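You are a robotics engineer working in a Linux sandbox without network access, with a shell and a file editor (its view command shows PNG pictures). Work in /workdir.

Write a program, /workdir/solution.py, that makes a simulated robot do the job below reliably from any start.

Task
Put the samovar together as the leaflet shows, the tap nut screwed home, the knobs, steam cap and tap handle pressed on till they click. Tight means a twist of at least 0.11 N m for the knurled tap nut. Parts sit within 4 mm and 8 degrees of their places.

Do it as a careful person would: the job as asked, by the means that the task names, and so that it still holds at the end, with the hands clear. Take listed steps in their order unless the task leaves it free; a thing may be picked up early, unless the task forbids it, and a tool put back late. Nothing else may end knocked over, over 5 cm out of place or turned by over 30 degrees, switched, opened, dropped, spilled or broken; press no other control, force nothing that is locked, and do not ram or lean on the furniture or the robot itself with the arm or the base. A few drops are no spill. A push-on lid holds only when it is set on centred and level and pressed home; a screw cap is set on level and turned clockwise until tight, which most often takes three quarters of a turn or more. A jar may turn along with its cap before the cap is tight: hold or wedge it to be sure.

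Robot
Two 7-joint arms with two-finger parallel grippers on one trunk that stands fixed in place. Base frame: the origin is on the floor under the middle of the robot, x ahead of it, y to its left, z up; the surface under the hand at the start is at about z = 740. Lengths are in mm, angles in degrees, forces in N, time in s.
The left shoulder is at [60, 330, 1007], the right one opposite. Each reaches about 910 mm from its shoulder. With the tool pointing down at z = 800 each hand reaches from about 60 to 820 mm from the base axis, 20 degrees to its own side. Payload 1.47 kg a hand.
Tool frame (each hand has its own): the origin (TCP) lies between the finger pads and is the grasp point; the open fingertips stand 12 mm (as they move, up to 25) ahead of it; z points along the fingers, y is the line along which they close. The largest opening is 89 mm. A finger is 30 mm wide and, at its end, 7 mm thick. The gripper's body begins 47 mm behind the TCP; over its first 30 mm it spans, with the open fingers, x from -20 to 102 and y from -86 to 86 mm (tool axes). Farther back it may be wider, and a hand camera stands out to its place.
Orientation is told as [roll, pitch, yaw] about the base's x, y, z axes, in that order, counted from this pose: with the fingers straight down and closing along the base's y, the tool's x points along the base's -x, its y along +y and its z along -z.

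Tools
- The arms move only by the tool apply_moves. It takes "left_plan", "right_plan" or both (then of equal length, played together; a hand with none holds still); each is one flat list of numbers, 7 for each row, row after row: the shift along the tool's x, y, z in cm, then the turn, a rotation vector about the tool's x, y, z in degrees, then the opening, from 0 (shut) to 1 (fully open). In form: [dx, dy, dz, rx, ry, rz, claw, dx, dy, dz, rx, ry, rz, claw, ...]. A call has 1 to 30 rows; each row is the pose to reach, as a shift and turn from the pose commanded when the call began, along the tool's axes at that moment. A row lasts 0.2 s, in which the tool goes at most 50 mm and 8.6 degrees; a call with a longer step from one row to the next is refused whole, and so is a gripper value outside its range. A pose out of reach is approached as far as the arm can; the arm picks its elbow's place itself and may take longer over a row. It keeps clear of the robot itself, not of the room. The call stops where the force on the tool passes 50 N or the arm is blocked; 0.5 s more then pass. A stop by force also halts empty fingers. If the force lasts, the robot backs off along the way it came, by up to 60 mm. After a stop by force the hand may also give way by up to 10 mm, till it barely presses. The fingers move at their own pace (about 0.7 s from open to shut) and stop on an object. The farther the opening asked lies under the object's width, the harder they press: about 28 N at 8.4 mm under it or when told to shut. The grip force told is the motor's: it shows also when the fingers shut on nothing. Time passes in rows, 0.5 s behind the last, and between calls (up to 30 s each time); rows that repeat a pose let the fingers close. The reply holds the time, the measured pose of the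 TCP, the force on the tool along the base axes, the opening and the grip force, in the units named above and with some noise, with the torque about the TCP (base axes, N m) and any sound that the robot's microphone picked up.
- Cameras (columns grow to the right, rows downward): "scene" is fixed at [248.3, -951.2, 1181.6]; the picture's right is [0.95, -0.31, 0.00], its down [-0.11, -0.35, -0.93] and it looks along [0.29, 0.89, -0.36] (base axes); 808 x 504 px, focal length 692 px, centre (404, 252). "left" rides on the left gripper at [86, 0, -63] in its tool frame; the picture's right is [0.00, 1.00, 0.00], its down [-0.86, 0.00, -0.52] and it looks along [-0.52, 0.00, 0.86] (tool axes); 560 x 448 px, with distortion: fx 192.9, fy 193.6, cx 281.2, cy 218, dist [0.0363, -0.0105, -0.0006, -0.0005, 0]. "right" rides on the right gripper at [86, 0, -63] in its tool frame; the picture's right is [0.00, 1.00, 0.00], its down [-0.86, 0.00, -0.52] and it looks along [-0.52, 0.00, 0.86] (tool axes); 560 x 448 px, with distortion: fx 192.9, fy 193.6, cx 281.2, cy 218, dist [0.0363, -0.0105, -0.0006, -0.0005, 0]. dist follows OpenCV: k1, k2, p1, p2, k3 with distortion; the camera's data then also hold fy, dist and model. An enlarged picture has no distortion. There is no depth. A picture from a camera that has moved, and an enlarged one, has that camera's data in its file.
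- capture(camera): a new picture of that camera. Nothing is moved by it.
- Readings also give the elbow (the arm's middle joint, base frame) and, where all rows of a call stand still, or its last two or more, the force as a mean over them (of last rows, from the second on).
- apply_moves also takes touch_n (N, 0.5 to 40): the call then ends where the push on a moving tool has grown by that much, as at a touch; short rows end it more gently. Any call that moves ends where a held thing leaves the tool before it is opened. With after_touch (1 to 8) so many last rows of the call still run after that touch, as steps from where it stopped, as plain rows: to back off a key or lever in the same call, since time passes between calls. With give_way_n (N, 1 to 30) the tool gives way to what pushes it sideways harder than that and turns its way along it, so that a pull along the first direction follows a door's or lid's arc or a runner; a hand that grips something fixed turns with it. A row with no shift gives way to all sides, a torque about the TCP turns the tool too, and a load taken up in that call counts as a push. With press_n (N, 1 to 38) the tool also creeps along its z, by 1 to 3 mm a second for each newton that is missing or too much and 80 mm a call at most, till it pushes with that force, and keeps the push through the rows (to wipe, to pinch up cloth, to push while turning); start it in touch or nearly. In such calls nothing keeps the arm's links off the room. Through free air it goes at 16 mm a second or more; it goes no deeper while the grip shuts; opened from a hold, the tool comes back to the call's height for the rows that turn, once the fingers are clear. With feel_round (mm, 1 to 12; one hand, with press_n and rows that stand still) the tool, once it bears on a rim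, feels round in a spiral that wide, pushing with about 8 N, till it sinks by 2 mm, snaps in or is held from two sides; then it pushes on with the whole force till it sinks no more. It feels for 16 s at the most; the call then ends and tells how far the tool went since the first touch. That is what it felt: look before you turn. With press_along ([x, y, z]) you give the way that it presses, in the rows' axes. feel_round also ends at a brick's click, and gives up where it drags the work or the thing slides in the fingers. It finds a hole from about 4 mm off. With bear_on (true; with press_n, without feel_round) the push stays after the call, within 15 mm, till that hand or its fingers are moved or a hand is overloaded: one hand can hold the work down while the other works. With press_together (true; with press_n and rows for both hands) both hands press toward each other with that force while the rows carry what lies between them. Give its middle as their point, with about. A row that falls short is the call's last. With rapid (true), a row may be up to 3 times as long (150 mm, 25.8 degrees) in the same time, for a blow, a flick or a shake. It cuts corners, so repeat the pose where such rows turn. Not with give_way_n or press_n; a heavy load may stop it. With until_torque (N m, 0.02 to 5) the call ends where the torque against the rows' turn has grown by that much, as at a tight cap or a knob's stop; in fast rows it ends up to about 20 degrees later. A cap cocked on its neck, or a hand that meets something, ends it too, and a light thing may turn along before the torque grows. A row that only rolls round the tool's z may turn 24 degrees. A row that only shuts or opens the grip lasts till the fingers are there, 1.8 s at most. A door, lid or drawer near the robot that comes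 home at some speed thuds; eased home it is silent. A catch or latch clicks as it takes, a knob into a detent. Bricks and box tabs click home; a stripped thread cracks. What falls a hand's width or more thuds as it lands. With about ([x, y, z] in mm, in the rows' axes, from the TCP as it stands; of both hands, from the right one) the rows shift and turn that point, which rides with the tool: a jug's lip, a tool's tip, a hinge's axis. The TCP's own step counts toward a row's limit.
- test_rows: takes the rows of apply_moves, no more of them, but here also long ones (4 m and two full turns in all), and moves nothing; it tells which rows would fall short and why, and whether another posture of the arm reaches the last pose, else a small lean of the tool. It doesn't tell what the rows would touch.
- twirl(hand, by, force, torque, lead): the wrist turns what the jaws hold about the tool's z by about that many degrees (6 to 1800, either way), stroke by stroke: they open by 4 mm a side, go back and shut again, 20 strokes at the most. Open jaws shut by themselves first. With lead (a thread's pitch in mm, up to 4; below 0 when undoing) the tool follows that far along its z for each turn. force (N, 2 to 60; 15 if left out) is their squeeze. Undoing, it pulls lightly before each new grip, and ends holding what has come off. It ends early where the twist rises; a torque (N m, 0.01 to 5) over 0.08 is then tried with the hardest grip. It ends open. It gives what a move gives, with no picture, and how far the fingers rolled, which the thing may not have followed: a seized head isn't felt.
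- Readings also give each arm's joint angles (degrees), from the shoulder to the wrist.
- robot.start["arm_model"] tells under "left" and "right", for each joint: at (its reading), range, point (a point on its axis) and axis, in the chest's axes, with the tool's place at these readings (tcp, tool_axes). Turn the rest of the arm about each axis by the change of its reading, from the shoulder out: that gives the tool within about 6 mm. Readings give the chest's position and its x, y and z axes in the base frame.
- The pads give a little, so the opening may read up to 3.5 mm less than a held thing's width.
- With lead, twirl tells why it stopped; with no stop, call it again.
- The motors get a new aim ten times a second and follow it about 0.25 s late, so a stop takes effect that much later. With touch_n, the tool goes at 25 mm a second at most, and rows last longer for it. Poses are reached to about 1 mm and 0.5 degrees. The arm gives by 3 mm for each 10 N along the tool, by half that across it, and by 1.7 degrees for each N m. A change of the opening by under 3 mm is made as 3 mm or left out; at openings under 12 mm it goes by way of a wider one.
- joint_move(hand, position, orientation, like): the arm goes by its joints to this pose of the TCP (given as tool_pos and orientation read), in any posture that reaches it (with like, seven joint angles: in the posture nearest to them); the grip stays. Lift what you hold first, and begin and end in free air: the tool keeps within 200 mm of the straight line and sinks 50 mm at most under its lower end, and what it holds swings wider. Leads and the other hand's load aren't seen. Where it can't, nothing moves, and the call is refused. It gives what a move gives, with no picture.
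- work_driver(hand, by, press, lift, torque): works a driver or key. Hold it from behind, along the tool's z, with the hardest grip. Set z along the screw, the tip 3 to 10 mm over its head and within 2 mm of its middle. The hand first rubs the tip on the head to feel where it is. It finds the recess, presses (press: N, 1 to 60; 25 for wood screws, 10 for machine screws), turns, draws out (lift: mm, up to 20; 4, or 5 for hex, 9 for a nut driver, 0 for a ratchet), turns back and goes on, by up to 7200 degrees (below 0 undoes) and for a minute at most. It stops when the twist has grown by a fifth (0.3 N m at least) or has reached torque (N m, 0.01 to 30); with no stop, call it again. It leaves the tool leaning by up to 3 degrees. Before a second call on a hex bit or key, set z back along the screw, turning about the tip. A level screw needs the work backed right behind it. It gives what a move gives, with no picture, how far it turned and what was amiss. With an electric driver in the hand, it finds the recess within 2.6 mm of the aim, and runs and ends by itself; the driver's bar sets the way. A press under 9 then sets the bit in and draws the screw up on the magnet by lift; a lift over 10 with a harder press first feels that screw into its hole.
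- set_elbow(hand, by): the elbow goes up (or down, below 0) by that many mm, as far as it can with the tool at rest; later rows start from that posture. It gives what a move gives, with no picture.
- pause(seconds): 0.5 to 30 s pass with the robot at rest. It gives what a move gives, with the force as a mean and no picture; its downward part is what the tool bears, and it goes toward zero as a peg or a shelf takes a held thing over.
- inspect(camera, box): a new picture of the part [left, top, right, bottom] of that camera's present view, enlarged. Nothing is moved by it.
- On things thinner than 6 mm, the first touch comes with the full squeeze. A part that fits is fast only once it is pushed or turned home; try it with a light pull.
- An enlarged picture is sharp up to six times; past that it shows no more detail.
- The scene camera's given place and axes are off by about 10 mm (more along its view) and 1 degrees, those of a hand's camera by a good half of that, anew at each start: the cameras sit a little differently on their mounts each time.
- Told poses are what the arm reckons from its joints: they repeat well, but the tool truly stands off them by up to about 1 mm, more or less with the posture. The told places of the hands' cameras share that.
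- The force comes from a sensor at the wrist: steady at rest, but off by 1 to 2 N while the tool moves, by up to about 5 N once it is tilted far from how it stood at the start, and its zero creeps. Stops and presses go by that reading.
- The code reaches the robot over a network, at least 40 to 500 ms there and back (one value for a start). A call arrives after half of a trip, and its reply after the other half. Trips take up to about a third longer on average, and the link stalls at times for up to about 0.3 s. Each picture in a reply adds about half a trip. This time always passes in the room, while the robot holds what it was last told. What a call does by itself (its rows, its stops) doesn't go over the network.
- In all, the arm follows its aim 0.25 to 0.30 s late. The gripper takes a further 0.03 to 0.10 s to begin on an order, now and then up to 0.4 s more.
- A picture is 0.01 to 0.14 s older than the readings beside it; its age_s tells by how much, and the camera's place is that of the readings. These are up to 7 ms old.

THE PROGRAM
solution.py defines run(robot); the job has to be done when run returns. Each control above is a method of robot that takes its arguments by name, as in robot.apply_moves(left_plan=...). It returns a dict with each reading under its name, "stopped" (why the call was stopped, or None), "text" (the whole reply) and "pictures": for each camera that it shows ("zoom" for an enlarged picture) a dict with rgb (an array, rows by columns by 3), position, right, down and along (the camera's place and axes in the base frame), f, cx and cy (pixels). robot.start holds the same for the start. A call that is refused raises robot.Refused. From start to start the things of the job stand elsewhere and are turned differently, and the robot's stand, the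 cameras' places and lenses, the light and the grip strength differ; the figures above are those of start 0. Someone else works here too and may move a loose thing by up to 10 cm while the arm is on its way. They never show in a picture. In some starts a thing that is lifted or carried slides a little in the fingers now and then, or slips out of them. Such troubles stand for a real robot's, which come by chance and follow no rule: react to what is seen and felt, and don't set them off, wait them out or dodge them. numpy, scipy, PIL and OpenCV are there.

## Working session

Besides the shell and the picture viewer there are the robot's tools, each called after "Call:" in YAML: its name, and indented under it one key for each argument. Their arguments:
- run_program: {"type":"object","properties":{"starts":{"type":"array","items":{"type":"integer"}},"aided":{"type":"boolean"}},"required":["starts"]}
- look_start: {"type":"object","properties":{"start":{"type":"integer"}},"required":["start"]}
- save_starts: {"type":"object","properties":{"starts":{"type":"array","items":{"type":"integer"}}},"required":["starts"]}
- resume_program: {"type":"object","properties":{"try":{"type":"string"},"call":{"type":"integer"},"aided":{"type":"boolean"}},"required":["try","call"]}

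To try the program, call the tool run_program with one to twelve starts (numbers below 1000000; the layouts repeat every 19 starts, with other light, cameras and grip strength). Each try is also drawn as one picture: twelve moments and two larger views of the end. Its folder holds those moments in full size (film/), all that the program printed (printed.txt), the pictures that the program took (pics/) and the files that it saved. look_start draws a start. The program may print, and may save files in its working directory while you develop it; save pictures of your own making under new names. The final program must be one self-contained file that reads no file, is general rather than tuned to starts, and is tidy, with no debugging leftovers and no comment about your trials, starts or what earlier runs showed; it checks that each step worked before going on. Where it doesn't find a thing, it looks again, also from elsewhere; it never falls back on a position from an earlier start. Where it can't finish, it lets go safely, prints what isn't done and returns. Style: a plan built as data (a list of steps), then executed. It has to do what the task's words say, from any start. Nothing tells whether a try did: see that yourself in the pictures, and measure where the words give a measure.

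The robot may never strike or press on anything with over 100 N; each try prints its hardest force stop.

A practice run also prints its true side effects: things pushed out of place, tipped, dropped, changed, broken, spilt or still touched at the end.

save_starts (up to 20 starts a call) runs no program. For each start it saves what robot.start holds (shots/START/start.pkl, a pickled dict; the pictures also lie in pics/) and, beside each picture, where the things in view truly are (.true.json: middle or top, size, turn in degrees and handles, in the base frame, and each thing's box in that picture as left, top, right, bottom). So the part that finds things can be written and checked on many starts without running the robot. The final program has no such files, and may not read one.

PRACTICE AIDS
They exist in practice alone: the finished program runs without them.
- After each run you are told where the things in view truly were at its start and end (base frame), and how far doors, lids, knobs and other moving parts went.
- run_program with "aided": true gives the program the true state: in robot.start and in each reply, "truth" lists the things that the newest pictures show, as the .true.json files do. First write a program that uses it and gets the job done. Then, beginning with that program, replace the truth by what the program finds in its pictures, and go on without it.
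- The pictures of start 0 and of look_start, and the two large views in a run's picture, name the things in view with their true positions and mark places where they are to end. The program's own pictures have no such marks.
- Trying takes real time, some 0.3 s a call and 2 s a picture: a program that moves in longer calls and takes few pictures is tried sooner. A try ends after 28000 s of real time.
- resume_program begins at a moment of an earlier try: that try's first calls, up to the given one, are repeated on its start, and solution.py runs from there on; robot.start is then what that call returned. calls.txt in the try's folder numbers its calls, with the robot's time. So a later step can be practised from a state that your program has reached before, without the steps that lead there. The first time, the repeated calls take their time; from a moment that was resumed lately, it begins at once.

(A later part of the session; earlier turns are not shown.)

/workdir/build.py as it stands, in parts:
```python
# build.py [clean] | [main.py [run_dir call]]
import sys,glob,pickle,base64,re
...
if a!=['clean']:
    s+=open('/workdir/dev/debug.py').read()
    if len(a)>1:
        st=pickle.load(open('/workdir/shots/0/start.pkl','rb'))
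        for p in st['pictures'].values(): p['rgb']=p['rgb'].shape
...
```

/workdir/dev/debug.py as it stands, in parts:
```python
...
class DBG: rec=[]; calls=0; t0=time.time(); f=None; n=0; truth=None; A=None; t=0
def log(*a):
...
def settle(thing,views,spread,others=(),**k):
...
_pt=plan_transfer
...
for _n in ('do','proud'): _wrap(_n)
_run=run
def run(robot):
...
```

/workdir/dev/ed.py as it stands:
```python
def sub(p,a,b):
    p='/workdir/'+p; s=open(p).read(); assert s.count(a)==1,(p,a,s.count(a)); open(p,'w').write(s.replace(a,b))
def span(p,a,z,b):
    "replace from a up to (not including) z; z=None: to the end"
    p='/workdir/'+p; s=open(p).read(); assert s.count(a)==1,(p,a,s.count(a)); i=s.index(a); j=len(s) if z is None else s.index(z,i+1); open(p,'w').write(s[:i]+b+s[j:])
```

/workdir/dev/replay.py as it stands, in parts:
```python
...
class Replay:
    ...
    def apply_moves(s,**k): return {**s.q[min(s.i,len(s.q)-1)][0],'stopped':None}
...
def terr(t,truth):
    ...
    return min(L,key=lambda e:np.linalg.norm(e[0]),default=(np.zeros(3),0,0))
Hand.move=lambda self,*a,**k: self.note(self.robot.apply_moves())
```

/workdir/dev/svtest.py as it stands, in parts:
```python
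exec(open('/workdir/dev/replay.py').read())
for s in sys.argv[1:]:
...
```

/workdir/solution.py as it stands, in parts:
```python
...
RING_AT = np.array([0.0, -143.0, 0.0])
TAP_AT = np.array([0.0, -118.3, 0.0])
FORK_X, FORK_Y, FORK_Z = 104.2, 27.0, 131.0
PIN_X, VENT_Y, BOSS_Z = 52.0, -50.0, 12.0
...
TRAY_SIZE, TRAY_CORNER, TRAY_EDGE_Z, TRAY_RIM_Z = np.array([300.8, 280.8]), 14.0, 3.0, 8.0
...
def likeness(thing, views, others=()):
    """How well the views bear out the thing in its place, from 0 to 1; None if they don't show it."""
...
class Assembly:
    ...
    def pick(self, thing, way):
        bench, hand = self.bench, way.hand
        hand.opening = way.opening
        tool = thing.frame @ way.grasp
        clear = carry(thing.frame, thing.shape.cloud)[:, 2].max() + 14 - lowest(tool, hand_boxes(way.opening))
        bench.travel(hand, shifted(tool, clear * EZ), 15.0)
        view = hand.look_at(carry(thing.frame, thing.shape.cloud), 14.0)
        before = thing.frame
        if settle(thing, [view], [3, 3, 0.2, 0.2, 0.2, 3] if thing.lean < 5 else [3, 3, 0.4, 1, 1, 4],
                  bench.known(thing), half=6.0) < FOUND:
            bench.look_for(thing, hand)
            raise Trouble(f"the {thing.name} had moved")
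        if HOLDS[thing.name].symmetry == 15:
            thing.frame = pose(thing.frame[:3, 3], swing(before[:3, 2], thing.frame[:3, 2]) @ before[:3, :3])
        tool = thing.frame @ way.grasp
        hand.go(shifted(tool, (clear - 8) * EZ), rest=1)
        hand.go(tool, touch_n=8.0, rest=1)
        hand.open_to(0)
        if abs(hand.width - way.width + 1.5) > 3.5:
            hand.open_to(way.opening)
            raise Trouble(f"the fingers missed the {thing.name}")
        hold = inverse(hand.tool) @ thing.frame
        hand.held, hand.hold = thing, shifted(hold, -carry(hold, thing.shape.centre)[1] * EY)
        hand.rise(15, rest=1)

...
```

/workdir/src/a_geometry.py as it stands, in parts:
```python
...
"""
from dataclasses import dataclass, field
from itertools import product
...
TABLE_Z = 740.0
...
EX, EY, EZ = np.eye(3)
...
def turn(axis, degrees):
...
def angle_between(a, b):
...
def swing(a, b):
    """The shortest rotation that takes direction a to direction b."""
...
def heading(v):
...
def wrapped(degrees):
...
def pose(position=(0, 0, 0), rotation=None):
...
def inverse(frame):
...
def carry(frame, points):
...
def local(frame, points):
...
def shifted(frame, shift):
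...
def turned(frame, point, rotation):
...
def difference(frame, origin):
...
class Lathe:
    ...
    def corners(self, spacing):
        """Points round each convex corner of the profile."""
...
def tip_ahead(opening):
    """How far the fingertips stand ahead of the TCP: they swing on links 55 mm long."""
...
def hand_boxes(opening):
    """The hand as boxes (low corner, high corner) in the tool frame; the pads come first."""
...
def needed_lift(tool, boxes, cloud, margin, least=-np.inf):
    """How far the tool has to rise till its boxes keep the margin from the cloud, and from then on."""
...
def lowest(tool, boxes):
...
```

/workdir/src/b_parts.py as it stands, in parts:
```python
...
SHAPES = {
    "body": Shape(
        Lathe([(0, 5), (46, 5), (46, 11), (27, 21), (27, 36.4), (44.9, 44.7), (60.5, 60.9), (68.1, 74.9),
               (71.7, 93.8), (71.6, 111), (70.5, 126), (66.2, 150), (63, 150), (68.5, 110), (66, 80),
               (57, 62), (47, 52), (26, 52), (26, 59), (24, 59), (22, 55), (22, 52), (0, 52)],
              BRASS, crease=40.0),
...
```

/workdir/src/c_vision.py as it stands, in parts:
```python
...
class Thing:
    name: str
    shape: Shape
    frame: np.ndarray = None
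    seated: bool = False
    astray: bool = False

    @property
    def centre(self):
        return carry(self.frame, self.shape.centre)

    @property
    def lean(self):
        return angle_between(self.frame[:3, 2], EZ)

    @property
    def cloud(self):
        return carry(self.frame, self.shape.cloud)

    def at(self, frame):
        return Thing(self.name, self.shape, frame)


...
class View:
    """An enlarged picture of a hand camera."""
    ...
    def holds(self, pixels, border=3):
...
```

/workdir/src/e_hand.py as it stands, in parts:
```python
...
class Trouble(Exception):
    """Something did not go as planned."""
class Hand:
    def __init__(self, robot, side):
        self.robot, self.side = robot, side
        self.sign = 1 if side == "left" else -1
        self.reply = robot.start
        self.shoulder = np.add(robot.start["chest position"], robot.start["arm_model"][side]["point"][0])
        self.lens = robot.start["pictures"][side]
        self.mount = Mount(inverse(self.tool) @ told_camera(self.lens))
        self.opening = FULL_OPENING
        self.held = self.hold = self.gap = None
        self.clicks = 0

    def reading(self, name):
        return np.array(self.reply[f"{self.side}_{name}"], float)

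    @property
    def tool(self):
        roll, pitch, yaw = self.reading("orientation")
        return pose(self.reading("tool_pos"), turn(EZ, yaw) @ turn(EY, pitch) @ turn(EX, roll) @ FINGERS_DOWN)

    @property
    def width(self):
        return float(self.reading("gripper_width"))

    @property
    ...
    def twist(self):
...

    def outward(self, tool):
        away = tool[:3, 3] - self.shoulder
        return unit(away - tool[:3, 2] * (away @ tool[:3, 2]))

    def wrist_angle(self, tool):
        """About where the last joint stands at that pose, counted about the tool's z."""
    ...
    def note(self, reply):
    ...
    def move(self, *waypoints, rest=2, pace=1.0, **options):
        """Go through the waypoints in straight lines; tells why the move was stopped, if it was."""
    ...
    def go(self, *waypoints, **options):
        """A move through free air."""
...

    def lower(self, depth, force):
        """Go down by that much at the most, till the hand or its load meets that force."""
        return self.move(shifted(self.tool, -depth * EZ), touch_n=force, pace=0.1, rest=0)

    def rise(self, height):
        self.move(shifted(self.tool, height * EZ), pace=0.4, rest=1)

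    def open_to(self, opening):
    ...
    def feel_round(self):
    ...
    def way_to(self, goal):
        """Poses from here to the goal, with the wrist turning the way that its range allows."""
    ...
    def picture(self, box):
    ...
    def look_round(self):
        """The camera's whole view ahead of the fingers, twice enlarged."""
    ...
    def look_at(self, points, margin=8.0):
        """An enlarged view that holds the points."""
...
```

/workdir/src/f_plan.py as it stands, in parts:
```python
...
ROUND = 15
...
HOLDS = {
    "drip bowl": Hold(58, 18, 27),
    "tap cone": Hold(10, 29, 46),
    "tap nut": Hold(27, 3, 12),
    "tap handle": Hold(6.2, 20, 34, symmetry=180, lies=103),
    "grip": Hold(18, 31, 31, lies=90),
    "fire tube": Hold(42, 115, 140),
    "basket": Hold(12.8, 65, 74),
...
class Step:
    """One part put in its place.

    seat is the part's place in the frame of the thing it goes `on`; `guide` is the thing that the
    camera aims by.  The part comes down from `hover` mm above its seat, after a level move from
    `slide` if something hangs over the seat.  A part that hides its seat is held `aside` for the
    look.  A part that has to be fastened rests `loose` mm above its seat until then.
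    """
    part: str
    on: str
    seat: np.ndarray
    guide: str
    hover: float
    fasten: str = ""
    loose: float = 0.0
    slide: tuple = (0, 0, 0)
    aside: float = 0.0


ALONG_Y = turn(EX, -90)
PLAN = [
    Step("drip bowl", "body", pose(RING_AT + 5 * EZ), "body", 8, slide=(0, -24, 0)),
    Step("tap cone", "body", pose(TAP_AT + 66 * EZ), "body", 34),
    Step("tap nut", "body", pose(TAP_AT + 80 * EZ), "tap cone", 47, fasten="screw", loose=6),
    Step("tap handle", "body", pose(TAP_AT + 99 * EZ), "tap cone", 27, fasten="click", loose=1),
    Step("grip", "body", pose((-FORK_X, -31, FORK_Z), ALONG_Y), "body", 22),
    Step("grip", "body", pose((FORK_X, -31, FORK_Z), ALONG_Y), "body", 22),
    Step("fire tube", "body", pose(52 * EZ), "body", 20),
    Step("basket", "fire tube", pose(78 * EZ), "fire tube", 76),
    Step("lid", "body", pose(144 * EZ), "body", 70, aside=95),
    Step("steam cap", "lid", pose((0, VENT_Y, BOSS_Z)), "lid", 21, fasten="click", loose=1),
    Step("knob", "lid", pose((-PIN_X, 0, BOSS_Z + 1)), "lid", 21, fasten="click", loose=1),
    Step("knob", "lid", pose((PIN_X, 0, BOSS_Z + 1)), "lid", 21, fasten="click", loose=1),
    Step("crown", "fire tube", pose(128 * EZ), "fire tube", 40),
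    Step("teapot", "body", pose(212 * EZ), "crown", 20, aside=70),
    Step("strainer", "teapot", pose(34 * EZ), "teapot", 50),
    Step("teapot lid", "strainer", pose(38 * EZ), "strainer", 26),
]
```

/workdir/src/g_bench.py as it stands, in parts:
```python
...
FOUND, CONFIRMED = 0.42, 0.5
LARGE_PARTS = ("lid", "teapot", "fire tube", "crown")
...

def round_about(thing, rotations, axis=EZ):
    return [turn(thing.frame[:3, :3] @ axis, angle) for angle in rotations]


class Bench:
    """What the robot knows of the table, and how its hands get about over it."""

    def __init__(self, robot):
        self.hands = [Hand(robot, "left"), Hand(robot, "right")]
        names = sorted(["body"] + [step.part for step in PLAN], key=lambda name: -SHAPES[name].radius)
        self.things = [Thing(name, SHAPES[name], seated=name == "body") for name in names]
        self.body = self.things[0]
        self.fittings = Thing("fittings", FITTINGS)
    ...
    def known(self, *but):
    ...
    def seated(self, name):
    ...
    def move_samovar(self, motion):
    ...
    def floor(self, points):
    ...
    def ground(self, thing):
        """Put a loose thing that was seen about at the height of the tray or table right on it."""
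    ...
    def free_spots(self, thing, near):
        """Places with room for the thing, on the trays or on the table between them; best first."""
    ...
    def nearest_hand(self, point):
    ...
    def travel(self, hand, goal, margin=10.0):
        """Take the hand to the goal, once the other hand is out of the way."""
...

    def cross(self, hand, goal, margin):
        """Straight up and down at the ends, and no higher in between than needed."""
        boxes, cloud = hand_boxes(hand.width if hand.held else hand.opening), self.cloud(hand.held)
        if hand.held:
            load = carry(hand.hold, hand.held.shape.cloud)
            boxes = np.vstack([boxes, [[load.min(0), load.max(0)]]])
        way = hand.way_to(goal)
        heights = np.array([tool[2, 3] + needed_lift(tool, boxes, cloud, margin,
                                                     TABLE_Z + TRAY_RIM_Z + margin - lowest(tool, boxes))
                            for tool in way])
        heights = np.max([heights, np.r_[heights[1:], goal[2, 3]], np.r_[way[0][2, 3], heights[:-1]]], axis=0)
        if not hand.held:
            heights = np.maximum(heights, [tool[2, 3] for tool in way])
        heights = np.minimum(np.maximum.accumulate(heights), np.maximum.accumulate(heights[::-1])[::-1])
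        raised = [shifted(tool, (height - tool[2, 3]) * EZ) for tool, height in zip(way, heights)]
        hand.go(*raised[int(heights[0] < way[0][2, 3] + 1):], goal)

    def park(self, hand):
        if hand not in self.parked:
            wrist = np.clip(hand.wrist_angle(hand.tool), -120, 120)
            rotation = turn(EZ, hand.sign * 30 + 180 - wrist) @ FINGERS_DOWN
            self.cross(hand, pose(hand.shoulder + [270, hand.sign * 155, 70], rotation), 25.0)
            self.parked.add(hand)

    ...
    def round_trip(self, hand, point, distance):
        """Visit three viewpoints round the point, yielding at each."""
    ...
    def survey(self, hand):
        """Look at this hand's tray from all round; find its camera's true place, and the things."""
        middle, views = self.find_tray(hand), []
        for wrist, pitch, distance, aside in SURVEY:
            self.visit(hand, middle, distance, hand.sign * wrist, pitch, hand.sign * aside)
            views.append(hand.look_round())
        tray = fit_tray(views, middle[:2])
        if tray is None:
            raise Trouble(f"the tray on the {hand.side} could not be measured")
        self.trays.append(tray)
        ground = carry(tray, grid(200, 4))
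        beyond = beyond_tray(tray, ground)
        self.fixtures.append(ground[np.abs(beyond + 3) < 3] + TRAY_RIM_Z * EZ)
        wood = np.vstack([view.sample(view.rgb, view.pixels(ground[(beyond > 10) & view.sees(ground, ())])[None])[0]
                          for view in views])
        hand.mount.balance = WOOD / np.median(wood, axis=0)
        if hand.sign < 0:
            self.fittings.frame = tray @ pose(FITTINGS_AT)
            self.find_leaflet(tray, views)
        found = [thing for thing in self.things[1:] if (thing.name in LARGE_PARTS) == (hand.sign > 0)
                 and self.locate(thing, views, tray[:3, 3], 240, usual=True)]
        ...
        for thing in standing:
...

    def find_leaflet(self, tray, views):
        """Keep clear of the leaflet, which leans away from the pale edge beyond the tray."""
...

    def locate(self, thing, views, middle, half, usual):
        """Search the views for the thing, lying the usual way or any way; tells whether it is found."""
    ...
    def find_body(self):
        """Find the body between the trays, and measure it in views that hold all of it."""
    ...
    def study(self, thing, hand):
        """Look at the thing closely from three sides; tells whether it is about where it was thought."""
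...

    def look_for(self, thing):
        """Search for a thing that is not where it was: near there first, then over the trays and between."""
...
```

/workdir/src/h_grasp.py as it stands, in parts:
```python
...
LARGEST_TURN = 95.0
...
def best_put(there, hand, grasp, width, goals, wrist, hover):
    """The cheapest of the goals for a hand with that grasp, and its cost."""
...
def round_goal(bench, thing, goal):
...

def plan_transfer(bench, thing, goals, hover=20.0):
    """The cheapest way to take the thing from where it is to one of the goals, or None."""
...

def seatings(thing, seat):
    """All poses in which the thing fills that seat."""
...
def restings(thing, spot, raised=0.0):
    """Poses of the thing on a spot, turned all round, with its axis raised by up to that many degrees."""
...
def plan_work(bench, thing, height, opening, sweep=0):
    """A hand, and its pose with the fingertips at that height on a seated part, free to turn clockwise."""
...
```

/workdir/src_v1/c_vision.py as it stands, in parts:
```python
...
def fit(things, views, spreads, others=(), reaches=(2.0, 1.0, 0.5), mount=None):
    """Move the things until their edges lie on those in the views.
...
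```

```bash
cd /workdir && cat > src/i_job.py <<'EOF'
# ---------------------------------------------------------------- doing the steps

ATTEMPTS = 7
PROUD_MM, PLACED_MM, PLACED_DEGREES = 2.0, 3.4, 6.5
GLIMPSED = 0.33
THREAD_PITCH, STROKE, MOST_STROKES, TIGHT = 2.0, 100, 22, 0.16
CLICK_FORCE = 42.0


class Assembly:
    def __init__(self, robot):
        self.bench = Bench(robot)
        self.troubles = (Trouble, robot.Refused)

    def persist(self, action, *arguments):
        """Do the action; after a trouble, get clear and begin it anew."""
        for _ in range(ATTEMPTS):
            try:
                return action(*arguments)
            except self.troubles as trouble:
                reason = str(trouble)
                print(f"Trouble: {reason}")
            self.get_clear()
        raise Trouble(reason)

    def get_clear(self):
        """Lift the working hand, and put by what it holds."""
        for hand, _ in product(self.bench.hands, range(2)):
            with suppress(*self.troubles):
                if hand not in self.bench.parked:
                    hand.creep(20.0, 10.0)
                if hand.held:
                    self.put_by(hand)

    def prepare(self):
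        bench = self.bench
        for hand in bench.hands:
            self.persist(bench.survey, hand)
        self.persist(bench.find_body)
        for thing in bench.things:
            if thing.frame is None:
                with suppress(Trouble):
                    bench.look_for(thing)

    def do(self, step):
        thing = self.persist(self.place, step)
        self.bench.bumps.clear()
        if step.fasten:
            self.persist(getattr(self, step.fasten), step, thing)

    def withdraw(self):
        for hand in self.bench.hands:
            with suppress(Trouble):
                self.persist(self.bench.park, hand)

    # -------- where a part belongs

    def seat_of(self, step):
        return self.bench.seated(step.on).frame @ step.seat

    def aim(self, step, thing, height):
        """The pose at that height over the seat that is nearest to how the part is turned now."""
        goal = max(seatings(thing, self.seat_of(step)), key=lambda frame: (frame * thing.frame)[:3, :3].sum())
        return shifted(like(thing, goal), height * EZ)

    def proud(self, step, thing):
        """How far the part stands above where it should come to rest."""
        return (thing.centre - thing.at(self.aim(step, thing, step.loose)).centre)[2]

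    def sits(self, step, thing):
        goal = thing.at(self.aim(step, thing, step.loose))
        return (np.linalg.norm(thing.centre - goal.centre) < PLACED_MM
                and np.linalg.norm(difference(thing.frame, goal.frame)[3:]) < PLACED_DEGREES)

    # -------- from the tray to the seat

    def place(self, step):
        thing = self.part_for(step)
        if not self.sits(step, thing):
            transfer = self.way_for(step, thing)
            hand = transfer.hand
            self.pick(thing, transfer)
            self.bring(step, hand, transfer.goal)
            self.set_in(step, hand)
            self.let_go(hand)
            self.check(step, thing, hand)
        thing.frame, thing.seated, thing.astray = self.seat_of(step), True, False
        return thing

    def part_for(self, step):
        """A loose part of the step's kind; one that was lost over its seat may have dropped into it."""
        bench, seat = self.bench, self.seat_of(step)
        loose = [thing for thing in bench.things if thing.name == step.part and not thing.seated]
        for thing in loose:
            if thing.astray and np.linalg.norm((thing.frame - seat)[:2, 3]) < 40:
                thing.frame = self.aim(step, thing, step.loose)
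                bench.study(thing, bench.nearest_hand(thing.centre))
            if thing not in bench.known():
                bench.look_for(thing)
        return min(loose, key=lambda thing: np.linalg.norm(thing.centre - seat[:3, 3]))

    def straight_way(self, step, thing):
        seat = self.seat_of(step)
        if abs(thing.lean - thing.at(seat).lean) > 45:
            return None
        return plan_transfer(self.bench, thing, lambda: seatings(thing, seat), step.hover)

    def way_for(self, step, thing):
        """A way to take the part to its seat.  If there is none, things are rearranged first."""
        for _ in range(5):
            transfer = self.straight_way(step, thing)
            if transfer:
                return transfer
            mover, transfer = next(self.detours(step, thing), (None, None))
            if mover is None:
                break
            self.pick(mover, transfer)
            self.put_down(transfer.hand, transfer.goal)
        self.bench.bumps.clear()
        thing.astray = not self.bench.study(thing, self.bench.nearest_hand(thing.centre))
        raise Trouble(f"no hand can take the {thing.name} to its place")

    def detours(self, step, thing):
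        """Moves that help: the part is stood up or taken to a better spot, or a neighbour makes room."""
        bench = self.bench
        seat, foot = self.seat_of(step), np.r_[thing.centre[:2], bench.floor(thing.centre)]
        if abs(thing.lean - thing.at(seat).lean) > 45:
            if not bench.study(thing, bench.nearest_hand(foot)):
                thing.astray = True
                raise Trouble(f"the {thing.name} is no longer where it was")
            for spot in (foot, *bench.free_spots(thing, foot)):
                transfer = plan_transfer(bench, thing, lambda: restings(thing, spot, LARGEST_TURN))
                if transfer:
                    yield thing, transfer
        for spot in bench.free_spots(thing, (foot + seat[:3, 3]) / 2):
            transfer = plan_transfer(bench, thing, lambda: restings(thing, spot))
            if transfer and np.linalg.norm(spot - foot) > 40 and (
                    thing.lean > 45 or self.straight_way(step, thing.at(transfer.goal))):
                yield thing, transfer
        loose = [other for other in bench.known(thing, bench.fittings) if not other.seated]
        for other in sorted(loose, key=lambda other: np.linalg.norm(other.centre - foot) - other.shape.radius)[:3]:
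            for spot in bench.free_spots(other, other.centre):
                transfer = np.linalg.norm(spot - foot) > 150 and plan_transfer(bench, other, lambda: restings(other, spot))
                if transfer:
                    yield other, transfer

    def pick(self, thing, transfer):
        bench, hand = self.bench, transfer.hand
        hand.opening = transfer.opening
        tool = thing.frame @ transfer.grasp
        clear = thing.cloud[:, 2].max() + 14 - lowest(tool, hand_boxes(hand.opening))
        bench.travel(hand, shifted(tool, clear * EZ), 15.0)
        seen, doubt = thing.at(thing.frame), 3.0 if tool[2, 2] < -0.9 else 0.7
        spread = [doubt, doubt, 0.05, 0.1, 0.1, 3.0] if thing.lean < 2.5 else [doubt, doubt, 0.3, 1.0, 1.0, 3.0]
        if settle(seen, [hand.look_at(thing.cloud, 14.0)], spread, bench.known(thing), half=2 * doubt) < FOUND:
            thing.astray = True
            raise Trouble(f"the {thing.name} is no longer where it was")
        thing.frame = like(thing, seen.frame)
        tool = thing.frame @ transfer.grasp
        if hand.move(shifted(tool, (clear - 8) * EZ), tool, touch_n=8.0, rest=1) and hand.tool[2, 3] > tool[2, 3] + 3:
            bench.bumps.append(carry(hand.tool, [(0, side * (hand.width / 2 + 5), tip_ahead(hand.width))
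                                                 for side in (-1, 1)]))
            thing.astray = True
            raise Trouble(f"something is in the fingers' way at the {thing.name}")
        hand.open_to(0)
        hold = inverse(hand.tool) @ thing.frame
        seen = thing.at(hand.tool @ shifted(hold, -carry(hold, thing.shape.centre)[1] * EY))
        view = hand.look_at(seen.cloud)
        if (abs(hand.width - transfer.width + 0.5) > 3.0
                or settle(seen, [view], spread, bench.known(thing), half=doubt) < GLIMPSED):
            hand.open_to(transfer.opening)
            thing.astray = True
            raise Trouble(f"the fingers missed the {thing.name}")
        hand.held, hand.hold, hand.gap = thing, inverse(view.tool) @ like(thing, seen.frame), hand.width
        hand.bias = inverse(self.in_fingers(hand, view)[0]) @ hand.hold
        hand.rise(15)

    def in_fingers(self, hand, view):
        """The held part's pose on the tool, if it may have slid and swung between the pads; and its likeness."""
        seen, (x, y, z) = hand.held.at(view.tool @ hand.hold), view.tool[:3, :3].T
        score = settle(seen, [view], [1.5, 0.1, 4.0, 0.2, 6.0, 1.0], self.bench.known(hand.held), half=7.0, axes=(x, z),
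                       turns=[turn(y, angle) for angle in (0, -5, 5, -10, 10)],
                       pivot=view.tool @ pose((tip_ahead(hand.width) - 8) * EZ))
        return inverse(view.tool) @ like(hand.held.at(view.tool @ hand.hold), seen.frame), score

    def follow_slide(self, hand, view):
        """Take note if the held part has slid in the fingers."""
        seen, score = self.in_fingers(hand, view)
        hold, cloud = seen @ hand.bias, hand.held.shape.cloud
        if score > GLIMPSED and np.linalg.norm(carry(hold, cloud) - carry(hand.hold, cloud), axis=1).mean() > 0.9:
            hand.hold = hold
        hand.held.frame = hand.tool @ hand.hold

    def see_base(self, step, view):
        """Bring the samovar's place up to date by the thing that the part goes on; tells whether it is seen."""
        base = self.bench.seated(step.on)
        seen = base.at(base.frame)
        spread = [2.0, 2.0, 0.01, 0.01, 0.01, 1.5 if base.name == "lid" else 0.01]
        if settle(seen, [view], spread, self.bench.known(base), half=4.0) < GLIMPSED:
            return False
        self.bench.move_samovar(pose((seen.frame - base.frame)[:3, 3]))
        base.frame = seen.frame
        return True

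    def bring(self, step, hand, goal):
        """Carry the held part to where the camera sees its seat."""
        bench, thing, base = self.bench, hand.held, self.bench.seated(step.on)
        for _ in range(2):
            over = self.aim(step, thing.at(goal), step.hover) @ inverse(hand.hold)
            side = min((-1, 1), key=lambda side: np.linalg.norm(over[:3, 3] + side * over[:3, 1] - hand.shoulder))
            bench.travel(hand, shifted(over, side * step.aside * over[:3, 1] + base.frame[:3, :3] @ step.slide))
            if step.aside:
                view = hand.look_at(carry(base.frame, base.shape.lathes[0].corners(20.0)))
            else:
                view = self.look_ahead(step, hand)
            if self.see_base(step, view):
                return
            hand.creep(20.0, 10.0)
            bench.find_body()
        raise Trouble(f"the place of the {thing.name} is not to be seen")

    def look_ahead(self, step, hand):
        """A view of the held part and of its seat."""
        thing = hand.held
        view = hand.look_at(np.vstack([thing.cloud, thing.at(self.aim(step, thing, 0)).cloud]),
                            40.0 if thing.name == "fire tube" else 8.0)
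        self.follow_slide(hand, view)
        return view

    def line_up(self, step, hand):
        """Bring the held part straight over its seat; after a long move, look again."""
        thing = hand.held
        for _ in range(3):
            miss = difference(self.aim(step, thing, step.hover), thing.frame)
            far = np.linalg.norm(miss[:3]) > 3.0 or np.linalg.norm(miss[3:]) > 3.0
            hand.go(self.aim(step, thing, step.hover - 3.0 * (not far)) @ inverse(hand.hold), pace=0.4)
            if not far:
                return
            view = self.look_ahead(step, hand)
            if not step.aside:
                self.see_base(step, view)

    def set_in(self, step, hand):
        """Lower the held part till it rests at its seat's height; where it catches, feel for the way in."""
        thing = hand.held
        for _ in range(3):
            self.line_up(step, hand)
            for force in (3.0, 8.0):
                hand.creep(-self.proud(step, thing) - 3.0, force)
                if self.proud(step, thing) < PROUD_MM:
                    return
            self.look_ahead(step, hand)
            if self.proud(step, thing) > PROUD_MM:
                hand.feel_round()
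            if self.proud(step, thing) < PROUD_MM:
                return
        slide = self.bench.seated(step.on).frame[:3, :3] @ step.slide
        over = self.aim(step, thing, step.hover) @ inverse(hand.hold)
        hand.go(over, shifted(over, slide), pace=0.3)
        raise Trouble(f"the {thing.name} does not go into its place")

    def let_go(self, hand):
        hand.held = None
        hand.open_to(hand.width + 11)
        hand.rise(30)

    def check(self, step, thing, hand):
        """Look whether the part that was felt to rest in its seat is there; in doubt, from all sides."""
        bench, seat = self.bench, self.aim(step, thing, step.loose)
        thing.frame = seat
        view = hand.look_at(thing.cloud, 12.0)
        if settle(thing, [view], [2, 2, 0.3, 1, 1, 3], bench.known(thing), half=3.0) > FOUND and self.sits(step, thing):
            return
        thing.frame = seat
        if not bench.study(thing, hand) and not bench.search_round(thing, thing.centre, 200):
            thing.frame = seat
        if not self.sits(step, thing):
            raise Trouble(f"the {thing.name} does not sit in its place")

    # -------- onto the tray

    def put_down(self, hand, goal):
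        bench, thing = self.bench, hand.held
        bench.travel(hand, shifted(goal, 15 * EZ) @ inverse(hand.hold))
        self.follow_slide(hand, hand.look_at(thing.cloud))
        hand.creep(bench.floor(thing.centre) - thing.cloud[:, 2].min() - 4.0, 2.5)
        self.let_go(hand)
        if thing.lean < 15:
            thing.frame = restings(thing, np.r_[thing.frame[:2, 3], bench.floor(thing.centre)], 15)[0]
        if not bench.study(thing, hand):
            bench.look_for(thing)

    def put_by(self, hand):
        """Put the held part down on a free spot."""
        bench, thing = self.bench, hand.held
        for spot in bench.free_spots(thing, thing.centre):
            goals = restings(thing, spot, 45 * (thing.lean < 45))
            cost, goal = best_put(round_goal(bench, thing, goals[0]), hand, inverse(hand.hold), hand.width, goals,
                                  hand.wrist_angle(hand.tool), 20.0)
            if cost < np.inf:
                self.put_down(hand, goal)
                return

    # -------- fastening

    def click(self, step, thing):
        """Press on the part with the shut fingertips, harder and harder, till it is heard to click."""
        bench = self.bench
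        if not any(hand.clicks for hand in bench.hands):
            hand, tool = plan_work(bench, thing, thing.shape.height, 0.0)
            hand.opening = 0.0
            bench.travel(hand, shifted(tool, 12 * EZ))
            rest = hand.force
            hand.creep(-20.0, 3.0)
            for _ in range(14):
                push = hand.force - rest
                if hand.clicks or np.linalg.norm(push) > CLICK_FORCE:
                    break
                sink = np.clip((CLICK_FORCE + 2 - np.linalg.norm(push)) * 0.3, 1.0, 5.0)
                if hand.move(shifted(hand.tool, [*(0.15 * push[:2]), -sink]), pace=0.06):
                    break
            hand.rise(50)
        if not any(hand.clicks for hand in bench.hands):
            raise Trouble(f"the {thing.name} has not clicked")
        for hand in bench.hands:
            hand.clicks = 0

    def screw(self, step, thing):
        """Turn the nut clockwise, stroke by stroke, till the wrist feels that it is tight."""
        bench, width = self.bench, HOLDS[thing.name].width
        hand, tool = plan_work(bench, thing, HOLDS[thing.name].low, width + 10, STROKE)
        axis = thing.frame[:3, 3]

        def at(angle, sunk):
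            return shifted(turned(tool, axis, turn(EZ, -angle)), (step.loose - min(sunk, step.loose)) * EZ)

        hand.opening = width + 10
        bench.travel(hand, at(0, thing.sunk))
        for _ in range(MOST_STROKES):
            rest = hand.twist(axis)
            hand.open_to(0)
            if abs(hand.width - width) > 3.0:
                hand.open_to(width + 10)
                raise Trouble(f"the fingers missed the {thing.name}")
            hand.move(*[at(angle, thing.sunk + 1.5) for angle in range(5, STROKE + 1, 5)], until_torque=0.09)
            angle = -difference(hand.tool, tool)[5]
            thing.sunk += THREAD_PITCH * angle / 360
            tight = angle < STROKE - 4 or hand.twist(axis) - rest > 0.06
            hand.open_to(width + 10)
            hand.go(*[at(back, thing.sunk) for back in np.linspace(angle, 0, int(angle / 7.5) + 2)[1:]])
            if tight and self.tighten(hand, [at(angle, thing.sunk) for angle in range(4, 64, 4)], axis):
                hand.rise(45)
                return
        raise Trouble(f"the {thing.name} does not get tight")

    def tighten(self, hand, tools, axis):
        """Turn on in small steps; tells whether the twist held at more than is asked for."""
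        start, opening, rest, twists = hand.tool, hand.opening, hand.twist(axis), [0.0]
        hand.open_to(0)
        for tool in tools:
            hand.move(tool)
            twists.append(hand.twist(axis) - rest)
            if min(twists[-2:]) > TIGHT or len(twists) > 3 and max(twists[-3:]) < 0.06:
                break
        hand.open_to(opening)
        if np.mean(twists[-2:]) > TIGHT or len(twists) > len(tools) and np.mean(twists[-8:]) > 0.12:
            return True
        hand.go(start)
        return False


def run(robot):
    assembly, remaining = Assembly(robot), list(PLAN)
    try:
        assembly.prepare()
        while remaining:
            assembly.do(remaining[0])
            remaining.pop(0)
        print("The samovar is put together.")
    except Trouble as trouble:
        print(f"Given up: {trouble}.  Not done: {', '.join(step.part for step in remaining)}.")
    assembly.withdraw()
EOF
cat > /tmp/e.py <<'EOF'
exec(open('/workdir/dev/ed.py').read())
sub('src/a_geometry.py','from dataclasses import','from contextlib import suppress\nfrom dataclasses import')
sub('src/c_vision.py','    astray: bool = False\n','    astray: bool = False\n    sunk: float = 0.0\n')
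sub('src/e_hand.py','self.held = self.hold = self.gap = None','self.held = self.hold = self.bias = self.gap = None')
span('src/e_hand.py','    @property\n    def twist','    def outward','''    def twist(self, point):
        """The torque on the tool about the upright through that point."""
        return (self.reading("wrist_torque") + np.cross(self.tool[:3, 3] - point, self.force) / 1000)[2]

''')
span('src/e_hand.py','    def lower(','    def rise','''    def creep(self, height, force):
        """Go slowly up, or down if the height is negative, till the hand or its load meets that force."""
        return self.move(shifted(self.tool, height * EZ), touch_n=force, pace=0.1, rest=0)

''')
span('src/f_plan.py','    seat is the part','    """\n    part: str','''    seat is the part's place in the frame of the thing that it goes `on`.  The part comes down from
    `hover` mm above its seat, after a level move from `slide` if something hangs over the seat.
    A part that hides its seat is held `aside` for the look.  A part that has to be fastened rests
    `loose` mm above its seat until then.
''')
sub('src/f_plan.py','    guide: str\n','')
span('src/f_plan.py','PLAN = [',None,'''PLAN = [
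    Step("drip bowl", "body", pose(RING_AT + 5 * EZ), 8, slide=(0, -24, 0)),
    Step("tap cone", "body", pose(TAP_AT + 66 * EZ), 34),
    Step("tap nut", "tap cone", pose(14 * EZ), 47, fasten="screw", loose=6),
    Step("tap handle", "tap cone", pose(33 * EZ), 27, fasten="click", loose=1),
    Step("grip", "body", pose((-FORK_X, -31, FORK_Z), ALONG_Y), 22),
    Step("grip", "body", pose((FORK_X, -31, FORK_Z), ALONG_Y), 22),
    Step("fire tube", "body", pose(52 * EZ), 20),
    Step("basket", "fire tube", pose(78 * EZ), 76),
    Step("lid", "body", pose(144 * EZ), 70, aside=95),
    Step("steam cap", "lid", pose((0, VENT_Y, BOSS_Z)), 21, fasten="click", loose=1),
    Step("knob", "lid", pose((-PIN_X, 0, BOSS_Z + 1)), 21, fasten="click", loose=1),
    Step("knob", "lid", pose((PIN_X, 0, BOSS_Z + 1)), 21, fasten="click", loose=1),
    Step("crown", "fire tube", pose(128 * EZ), 40),
    Step("teapot", "crown", pose(32 * EZ), 20, aside=70),
    Step("strainer", "teapot", pose(34 * EZ), 50),
    Step("teapot lid", "strainer", pose(38 * EZ), 26),
]


''')
span('src/g_bench.py','def round_about','class Bench','')
span('src/g_bench.py','    def cross(','    def park','''    def cross(self, hand, goal, margin):
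        """Go up, over all that stands or may have been put near the way, and feel the way down."""
        boxes, cloud = hand_boxes(hand.width if hand.held else hand.opening), self.cloud(hand.held)
        if hand.held:
            load = carry(hand.hold, hand.held.shape.cloud)
            boxes = np.vstack([boxes, [[load.min(0), load.max(0)]]])
        tops = [(thing.centre, thing.cloud[:, 2].max()) for thing in self.known(hand.held) if not thing.seated]
        way, heights = hand.way_to(goal), []
        for tool in way:
            top = max([TABLE_Z + TRAY_RIM_Z] + [z for at, z in tops if np.linalg.norm((at - tool[:3, 3])[:2]) < 170])
            heights.append(tool[2, 3] + needed_lift(tool, boxes, cloud, margin, top + margin - lowest(tool, boxes)))
        heights = np.max([heights, [*heights[1:], goal[2, 3]], [way[0][2, 3], *heights[:-1]]], axis=0)
        if not hand.held:
            heights = np.maximum(heights, [tool[2, 3] for tool in way])
        heights = np.minimum(np.maximum.accumulate(heights), np.maximum.accumulate(heights[::-1])[::-1])
        raised = [shifted(tool, (height - tool[2, 3]) * EZ) for tool, height in zip(way, heights)]
        hand.go(*raised[int(heights[0] < way[0][2, 3] + 1):], near=40.0 if heights[-1] > goal[2, 3] + 1 else 3.0)
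        if heights[-1] > goal[2, 3] + 1:
            hand.go(goal, touch_n=8.0)

''')
span('src/e_hand.py','    def go(','    def creep','''    def go(self, *waypoints, near=3.0, **options):
        """A move through free air, which has to end that near to its aim."""
        for way in (waypoints, waypoints[-1:]):
            stopped = self.move(*way, **options)
            if stopped:
                raise Trouble(f"the {self.side} hand was {stopped}")
            if np.abs(difference(self.tool, way[-1])).max() < near:
                return
        raise Trouble(f"the {self.side} hand fell short of its aim")

''')
span('src/g_bench.py','    def look_for(',None,'''    def search_round(self, thing, middle, half):
        """Look round a place from three sides; tells whether the thing is found there."""
        middle = np.r_[middle[:2], TABLE_Z]
        hand = self.nearest_hand(middle)
        views = [hand.look_round() for _ in self.round_trip(hand, middle, half + 120)]
        return any(self.locate(thing, views, middle, half, usual) and self.study(thing, hand) for usual in (True, False))

    def look_for(self, thing):
        """Search for a thing that is not where it was: near there first, then over the trays and between."""
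        places = [(tray[:3, 3], 240) for tray in self.trays[::1 if thing.name in LARGE_PARTS else -1]]
        places.insert(1, ((places[0][0] + places[1][0]) / 2, 240))
        if thing.frame is not None:
            places.insert(0, (thing.centre, 160))
        if not any(self.search_round(thing, middle, half) for middle, half in places):
            thing.frame, thing.astray = None, False
            raise Trouble(f"the {thing.name} is not to be seen")


''')
sub('src/h_grasp.py','def seatings(','''def like(thing, frame):
    """The frame; for a round thing, spun about its axis to be as like the thing's own as can be."""
    if HOLDS[thing.name].symmetry != ROUND:
        return frame
    return pose(frame[:3, 3], swing(thing.frame[:3, 2], frame[:3, 2]) @ thing.frame[:3, :3])


def seatings(''')
# debug wrapper
span('dev/debug.py','def plan_transfer','_run=run','''def plan_transfer(bench,thing,*a,**k):
    w=_pt(bench,thing,*a,**k); log('  plan',thing.name,w and (w.hand.side+' cost %.1f pitch %.0f open %.0f'%(w.cost,angle_between(w.grasp[:3,2],-EZ),w.opening))); return w
def snapshot(tag):
    b=DBG.A.bench
    S=dict(things=[(t.frame,t.seated,t.astray) for t in b.things+[b.fittings]],bench={k:v for k,v in vars(b).items() if k not in('things','hands','body','parked','fittings')},parked=[h.side for h in b.parked],calls=DBG.calls,
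       hands=[dict(mount=vars(h.mount),opening=h.opening,reply={k:v for k,v in h.reply.items() if k not in('pictures','truth')}) for h in b.hands])
    pickle.dump(S,open(f'state{DBG.calls}.pkl','wb')); log('== state',tag)
def restore(robot,path,start):
    S=pickle.loads(base64.b64decode(path)); st=pickle.loads(base64.b64decode(start))
    for p in st['pictures'].values(): p['rgb']=np.zeros(p['rgb'],'u1')
    robot.start=st; A=DBG.A=Assembly(robot); b=A.bench; DBG.calls=S['calls']
    for t,s in zip(b.things+[b.fittings],S['things']): t.frame,t.seated,t.astray=s
    vars(b).update(S['bench']); b.parked={h for h in b.hands if h.side in S['parked']}
    for h,d in zip(b.hands,S['hands']):
        vars(h.mount).update(d['mount']); h.opening=d['opening']; h.reply=d['reply']
    return A
def _wrap(name):
    g=getattr(Assembly,name)
    def f(self,*a,**k):
        DBG.A=self
        if name=='do': snapshot(a[0].part); log('mounts',*[difference(h.mount.error,pose()) for h in self.bench.hands]) if a[0] is PLAN[0] else 0
        if name=='follow_slide': h0=a[0].hold
        try: r=g(self,*a,**k)
        except self.troubles as e:
            if name in('place','click','screw','put_by','prepare'): log('!! trouble in',name,e)
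            raise
        if name=='set_in': log('  set',a[0].part,'proud %.2f'%self.proud(a[0],a[1].held))
        if name=='in_fingers' and sys._getframe(1).f_code.co_name!='pick': log('  slide',a[0].held.name,difference(r[0]@a[0].bias@pose(a[0].held.shape.centre),a[0].hold@pose(a[0].held.shape.centre)))
        if name=='follow_slide' and h0 is not a[0].hold: log('!  slid',a[0].held.name)
        return r
    setattr(Assembly,name,f)
for _n in ('do','set_in','place','click','screw','put_by','prepare','follow_slide','in_fingers'): _wrap(_n)
''')
sub('build.py',"st=pickle.load(open('/workdir/shots/0/start.pkl','rb'))","st=pickle.load(open(f'/workdir/runs/{a[1]}/rec.pkl','rb'))[0]")
sub('dev/replay.py',"Hand.move=lambda self,*a,**k: self.note(self.robot.apply_moves())","""Hand.move=Hand.go=lambda self,*a,**k: self.note(self.robot.apply_moves())
_lr=Hand.look_round
Hand.look_round=lambda self: _lr(self) if len(self.robot.q)-self.robot.i>2 else View(self.picture([0,0,1,1]),self.mount,self.width)""")
EOF
python3 /tmp/e.py && sed -i 's/for hand in bench.hands:\n            self.persist(bench.survey/X/' src/i_job.py && python3 build.py && python3 -m pyflakes solution.py 2>&1 | head; grep -n "left\|right" runs/013_start19/calls.txt | head -3 | cut -c1-150
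```

```text
python3.13: No module named pyflakes
```

```bash
cd /workdir && export OMP_NUM_THREADS=1 && (python3 dev/svtest.py 19 23 27 > /tmp/a.txt 2>&1 & python3 dev/svtest.py 13 33 29 > /tmp/b.txt 2>&1; wait); cat /tmp/a.txt /tmp/b.txt | cut -c1-200
```

```text
== 19 56s [  4.11   4.53 -11.17   0.01   0.72   0.38] [ 1.66  5.03 -0.22 -0.07 -0.69  0.05]
   body [0.61 0.5  0.15] [-1.11  1.32 -0.66] ->0.60 [-1.11  1.32  0.  ] lean 0/0
   tap handle [0.54 0.54 0.38] [-1.88  0.71  0.19] ->0.61 [-0.73  0.48  0.12] lean 103/103
   knob [0.51 0.25 0.24] [ 4.77 -0.4   0.81] ->0.84 [ 0.12 -0.48  0.  ] lean 0/0
== 23 55s [-1.18 -0.32  2.23 -0.61 -0.03 -0.17] [4.16 8.39 5.93 0.13 0.06 0.15]
   teapot [0.55 0.55 0.19] [-0.47  0.16 -2.6 ] ->0.63 [-0.66  0.05  0.  ] lean 0/0
   basket [0.58 0.34 0.3 ] [ 1.53 -2.01 -2.81] ->0.67 [ 1.24 -1.23  0.  ] lean 0/0
   grip [0.47 0.47 0.46] [ 2.03  1.19 -0.65] ->0.71 [ 1.32 -0.36  0.04] lean 90/11
   grip [0.46 0.46 0.27] [ 2.21 -0.11 -1.22] ->0.68 [ 1.19 -0.47  0.03] lean 90/124
   tap cone [0.55 0.33 0.33] [ 0.07  1.09 -1.72] ->0.68 [ 0.53 -0.64  0.  ] lean 0/0
== 27 59s [-4.42 -6.96  3.46  0.26 -0.05 -0.22] [-2.53  3.63 -7.29  0.08 -0.49 -0.13]
   teapot [0.54 0.54 0.2 ] [-0.36  3.33 -1.02] ->0.66 [0.07 1.87 0.  ] lean 0/0
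== 13 53s [-1.23 -2.82 -0.19  0.17  0.13  0.37] [ -1.38  -2.15 -12.41   0.07   0.08   0.45]
   body [0.46 0.41 0.11] [-1.   -0.68 -0.71] ->0.45 [-1.   -0.68  0.  ] lean 0/0
== 33 54s [ 6.35 -5.24 -2.19  0.06 -0.29  0.28] [-0.16 -2.13  0.46  0.31  0.37 -0.52]
   teapot [0.51 0.23 0.19] [-1.73 -0.6  -0.86] ->0.64 [-0.2  -1.64  0.  ] lean 0/0
   fire tube [0.62 0.24 0.24] [ 0.4  -0.4  -1.99] ->0.79 [-0.78 -1.4   0.  ] lean 0/0
   grip [0.5  0.5  0.27] [ 4.26  0.1  -0.6 ] ->0.40 [4.27 0.67 0.15] lean 89/0
   tap handle [0.58 0.56 0.26] [ 1.25  0.72 -1.15] ->0.69 [1.94 0.49 0.36] lean 104/103
== 29 57s [ 0.93 -0.45  7.28 -0.02 -0.11  0.33] [ 0.78 -1.21  2.21  0.18 -0.44 -0.17]
   grip [0.57 0.57 0.4 ] [-0.1  -0.06 -1.13] ->0.71 [-1.22 -0.22 -0.1 ] lean 90/0
```

```bash
cd /workdir && cat > /tmp/e.py <<'EOF'
exec(open('/workdir/dev/ed.py').read())
span('src/g_bench.py','        found = [thing for thing in self.things[1:]','    def find_leaflet','''        parts = [thing for thing in self.things[1:] if (thing.name in LARGE_PARTS) == (hand.sign > 0)]
        standing = [thing for thing in parts
                    if not HOLDS[thing.name].lies and self.locate(thing, views, tray[:3, 3], 240, usual=True)]
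        for thing in standing:
            thing.frame[2, 3] = self.floor(thing.centre)
        fit(standing, views, [3, 3, 0.1, 0.1, 0.1, 3], self.known(), reaches=(2.5, 1.5, 1, 1), mount=hand.mount)
        for thing in parts:
            if thing in standing or self.locate(thing, views, tray[:3, 3], 240, usual=True):
                self.ground(thing)

''')
EOF
python3 /tmp/e.py; python3 - <<'EOF'
import json,glob
for f in sorted(glob.glob('/workdir/shots/14/pics/*.true.json')):
    d=json.load(open(f)); print(f, type(d))
    L=d if isinstance(d,list) else d.get('things',d)
    if 'scene' in f:
        for q in L: print({k:v for k,v in q.items() if k!='box'})
EOF
```

```text
/workdir/shots/14/pics/000_left.true.json <class 'dict'>
/workdir/shots/14/pics/000_right.true.json <class 'dict'>
/workdir/shots/14/pics/000_scene.true.json <class 'dict'>
{'name': 'samovar body', 'centre': [665.0, 65.0, 815.0], 'size': [224.0, 257.0, 150.0], 'yaw': -91.0, 'tilt': 0, 'foot_top_z': [740.0, 890.0]}
{'name': 'copper drip bowl', 'centre': [642.0, -230.0, 757.0], 'size': [58.0, 58.0, 27.0], 'yaw': -90.0, 'tilt': 0, 'foot_top_z': [744.0, 771.0]}
{'name': 'tap cone', 'centre': [574.0, -235.0, 767.0], 'size': [13.0, 13.0, 46.0], 'yaw': 107.0, 'tilt': 0, 'foot_top_z': [744.0, 790.0]}
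{'name': 'wooden handle grip', 'centre': [439.0, -358.0, 749.0], 'size': [18.0, 62.0, 18.0], 'yaw': 10.0, 'tilt': 0, 'foot_top_z': [740.0, 758.0]}
{'name': 'wooden handle grip', 'centre': [515.0, -235.0, 754.0], 'size': [18.0, 62.0, 18.0], 'yaw': -90.0, 'tilt': 0, 'foot_top_z': [745.0, 763.0]}
{'name': 'copper fire tube', 'centre': [694.0, 258.0, 814.0], 'size': [42.0, 42.0, 140.0], 'yaw': -95.0, 'tilt': 0, 'foot_top_z': [744.0, 884.0]}
{'name': 'charcoal basket', 'centre': [738.0, -183.0, 782.0], 'size': [36.0, 35.0, 76.0], 'yaw': 163.0, 'tilt': 0, 'foot_top_z': [744.0, 820.0]}
{'name': 'samovar lid', 'centre': [555.0, 428.0, 759.0], 'size': [136.0, 136.0, 30.0], 'yaw': 174.0, 'tilt': 0, 'foot_top_z': [744.0, 774.0]}
{'name': 'samovar crown', 'centre': [584.0, 263.0, 765.0], 'size': [76.0, 76.0, 42.0], 'yaw': -84.0, 'tilt': 0, 'foot_top_z': [744.0, 786.0]}
{'name': 'china teapot', 'centre': [692.0, 431.0, 779.0], 'size': [145.0, 87.0, 70.0], 'yaw': 82.0, 'tilt': 0, 'foot_top_z': [744.0, 814.0]}
{'name': 'tea strainer', 'centre': [705.0, -270.0, 766.0], 'size': [53.0, 53.0, 45.0], 'yaw': -90.0, 'tilt': 0, 'foot_top_z': [744.0, 789.0]}
{'name': 'china teapot lid', 'centre': [691.0, -389.0, 759.0], 'size': [52.0, 52.0, 30.0], 'yaw': 22.0, 'tilt': 0, 'foot_top_z': [744.0, 774.0]}
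{'name': 'knurled tap nut', 'centre': [570.0, -280.0, 750.0], 'size': [27.0, 27.0, 12.0], 'yaw': 170.0, 'tilt': 0, 'foot_top_z': [744.0, 756.0]}
{'name': 'tap handle', 'centre': [651.0, -322.0, 751.0], 'size': [33.0, 17.0, 43.0], 'yaw': -101.0, 'tilt': 103, 'foot_top_z': [738.0, 764.0]}
{'name': 'black lid knob', 'centre': [484.0, -322.0, 755.0], 'size': [20.0, 20.0, 22.0], 'yaw': 94.0, 'tilt': 0, 'foot_top_z': [744.0, 766.0]}
{'name': 'black lid knob', 'centre': [616.0, -331.0, 755.0], 'size': [20.0, 20.0, 22.0], 'yaw': -165.0, 'tilt': 0, 'foot_top_z': [744.0, 766.0]}
```

```bash
cd /workdir && export OMP_NUM_THREADS=1 && grep -n "standing" src/g_bench.py | head -3; python3 - <<'EOF'
exec(open('/workdir/dev/replay.py').read())
for s in (19,23,27,13,33,29):
    D=pickle.load(open(f'/tmp/sv{s}.pkl','rb'))
    o=[s,*[t[:2,3].round() for t in D['trays']]]
    for n,f in D['things']:
        t=Thing(n,SHAPES[n],f); e=terr(t,D['truth'])
        if n in('tap handle','grip'): o+=[n,round(wrapped(heading(f[:3,2])-e[2]))]
        if n in('lid','teapot','body'): o+=[n,round(wrapped(heading(f[:3,0])-e[2]))]
        if n in('steam cap','body'): o+=[n,local(D['trays'][1],f[:3,3]).round()]
    print(*o)
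EOF
```

```text
144:        standing = [thing for thing in parts
146:        for thing in standing:
148:        fit(standing, views, [3, 3, 0.1, 0.1, 0.1, 3], self.known(), reaches=(2.5, 1.5, 1, 1), mount=hand.mount)
19 [508. 339.] [ 511. -275.] body 2 body [ 50. 260.   0.] teapot 0 lid 0 grip -90 grip 87 tap handle -99 steam cap [ 21. -82.   4.]
23 [427. 231.] [ 412. -376.] body 0 body [ 38. 277.   0.] teapot 0 lid 0 grip -90 grip -91 tap handle -87 steam cap [ -8. -42.   4.]
27 [556. 278.] [ 560. -324.] body 0 body [-91. 316.   0.] teapot -1 lid 0 grip 90 grip 90 tap handle -91 steam cap [101. -19.   4.]
13 [465. 365.] [ 457. -219.] body 1 body [-48. 300.   0.] teapot 0 lid 0 grip -90 grip 90 tap handle -86 steam cap [ 25. -20.   4.]
33 [606. 349.] [ 612. -276.] body 0 body [106. 340.   0.] teapot 0 lid 0 grip 90 grip 89 tap handle -94 steam cap [   4. -116.    4.]
29 [463. 350.] [ 459. -276.] body 1 body [165. 329.   0.] teapot -1 lid 0 grip 90 grip -90 tap handle -91 steam cap [-35.  33.   4.]
```

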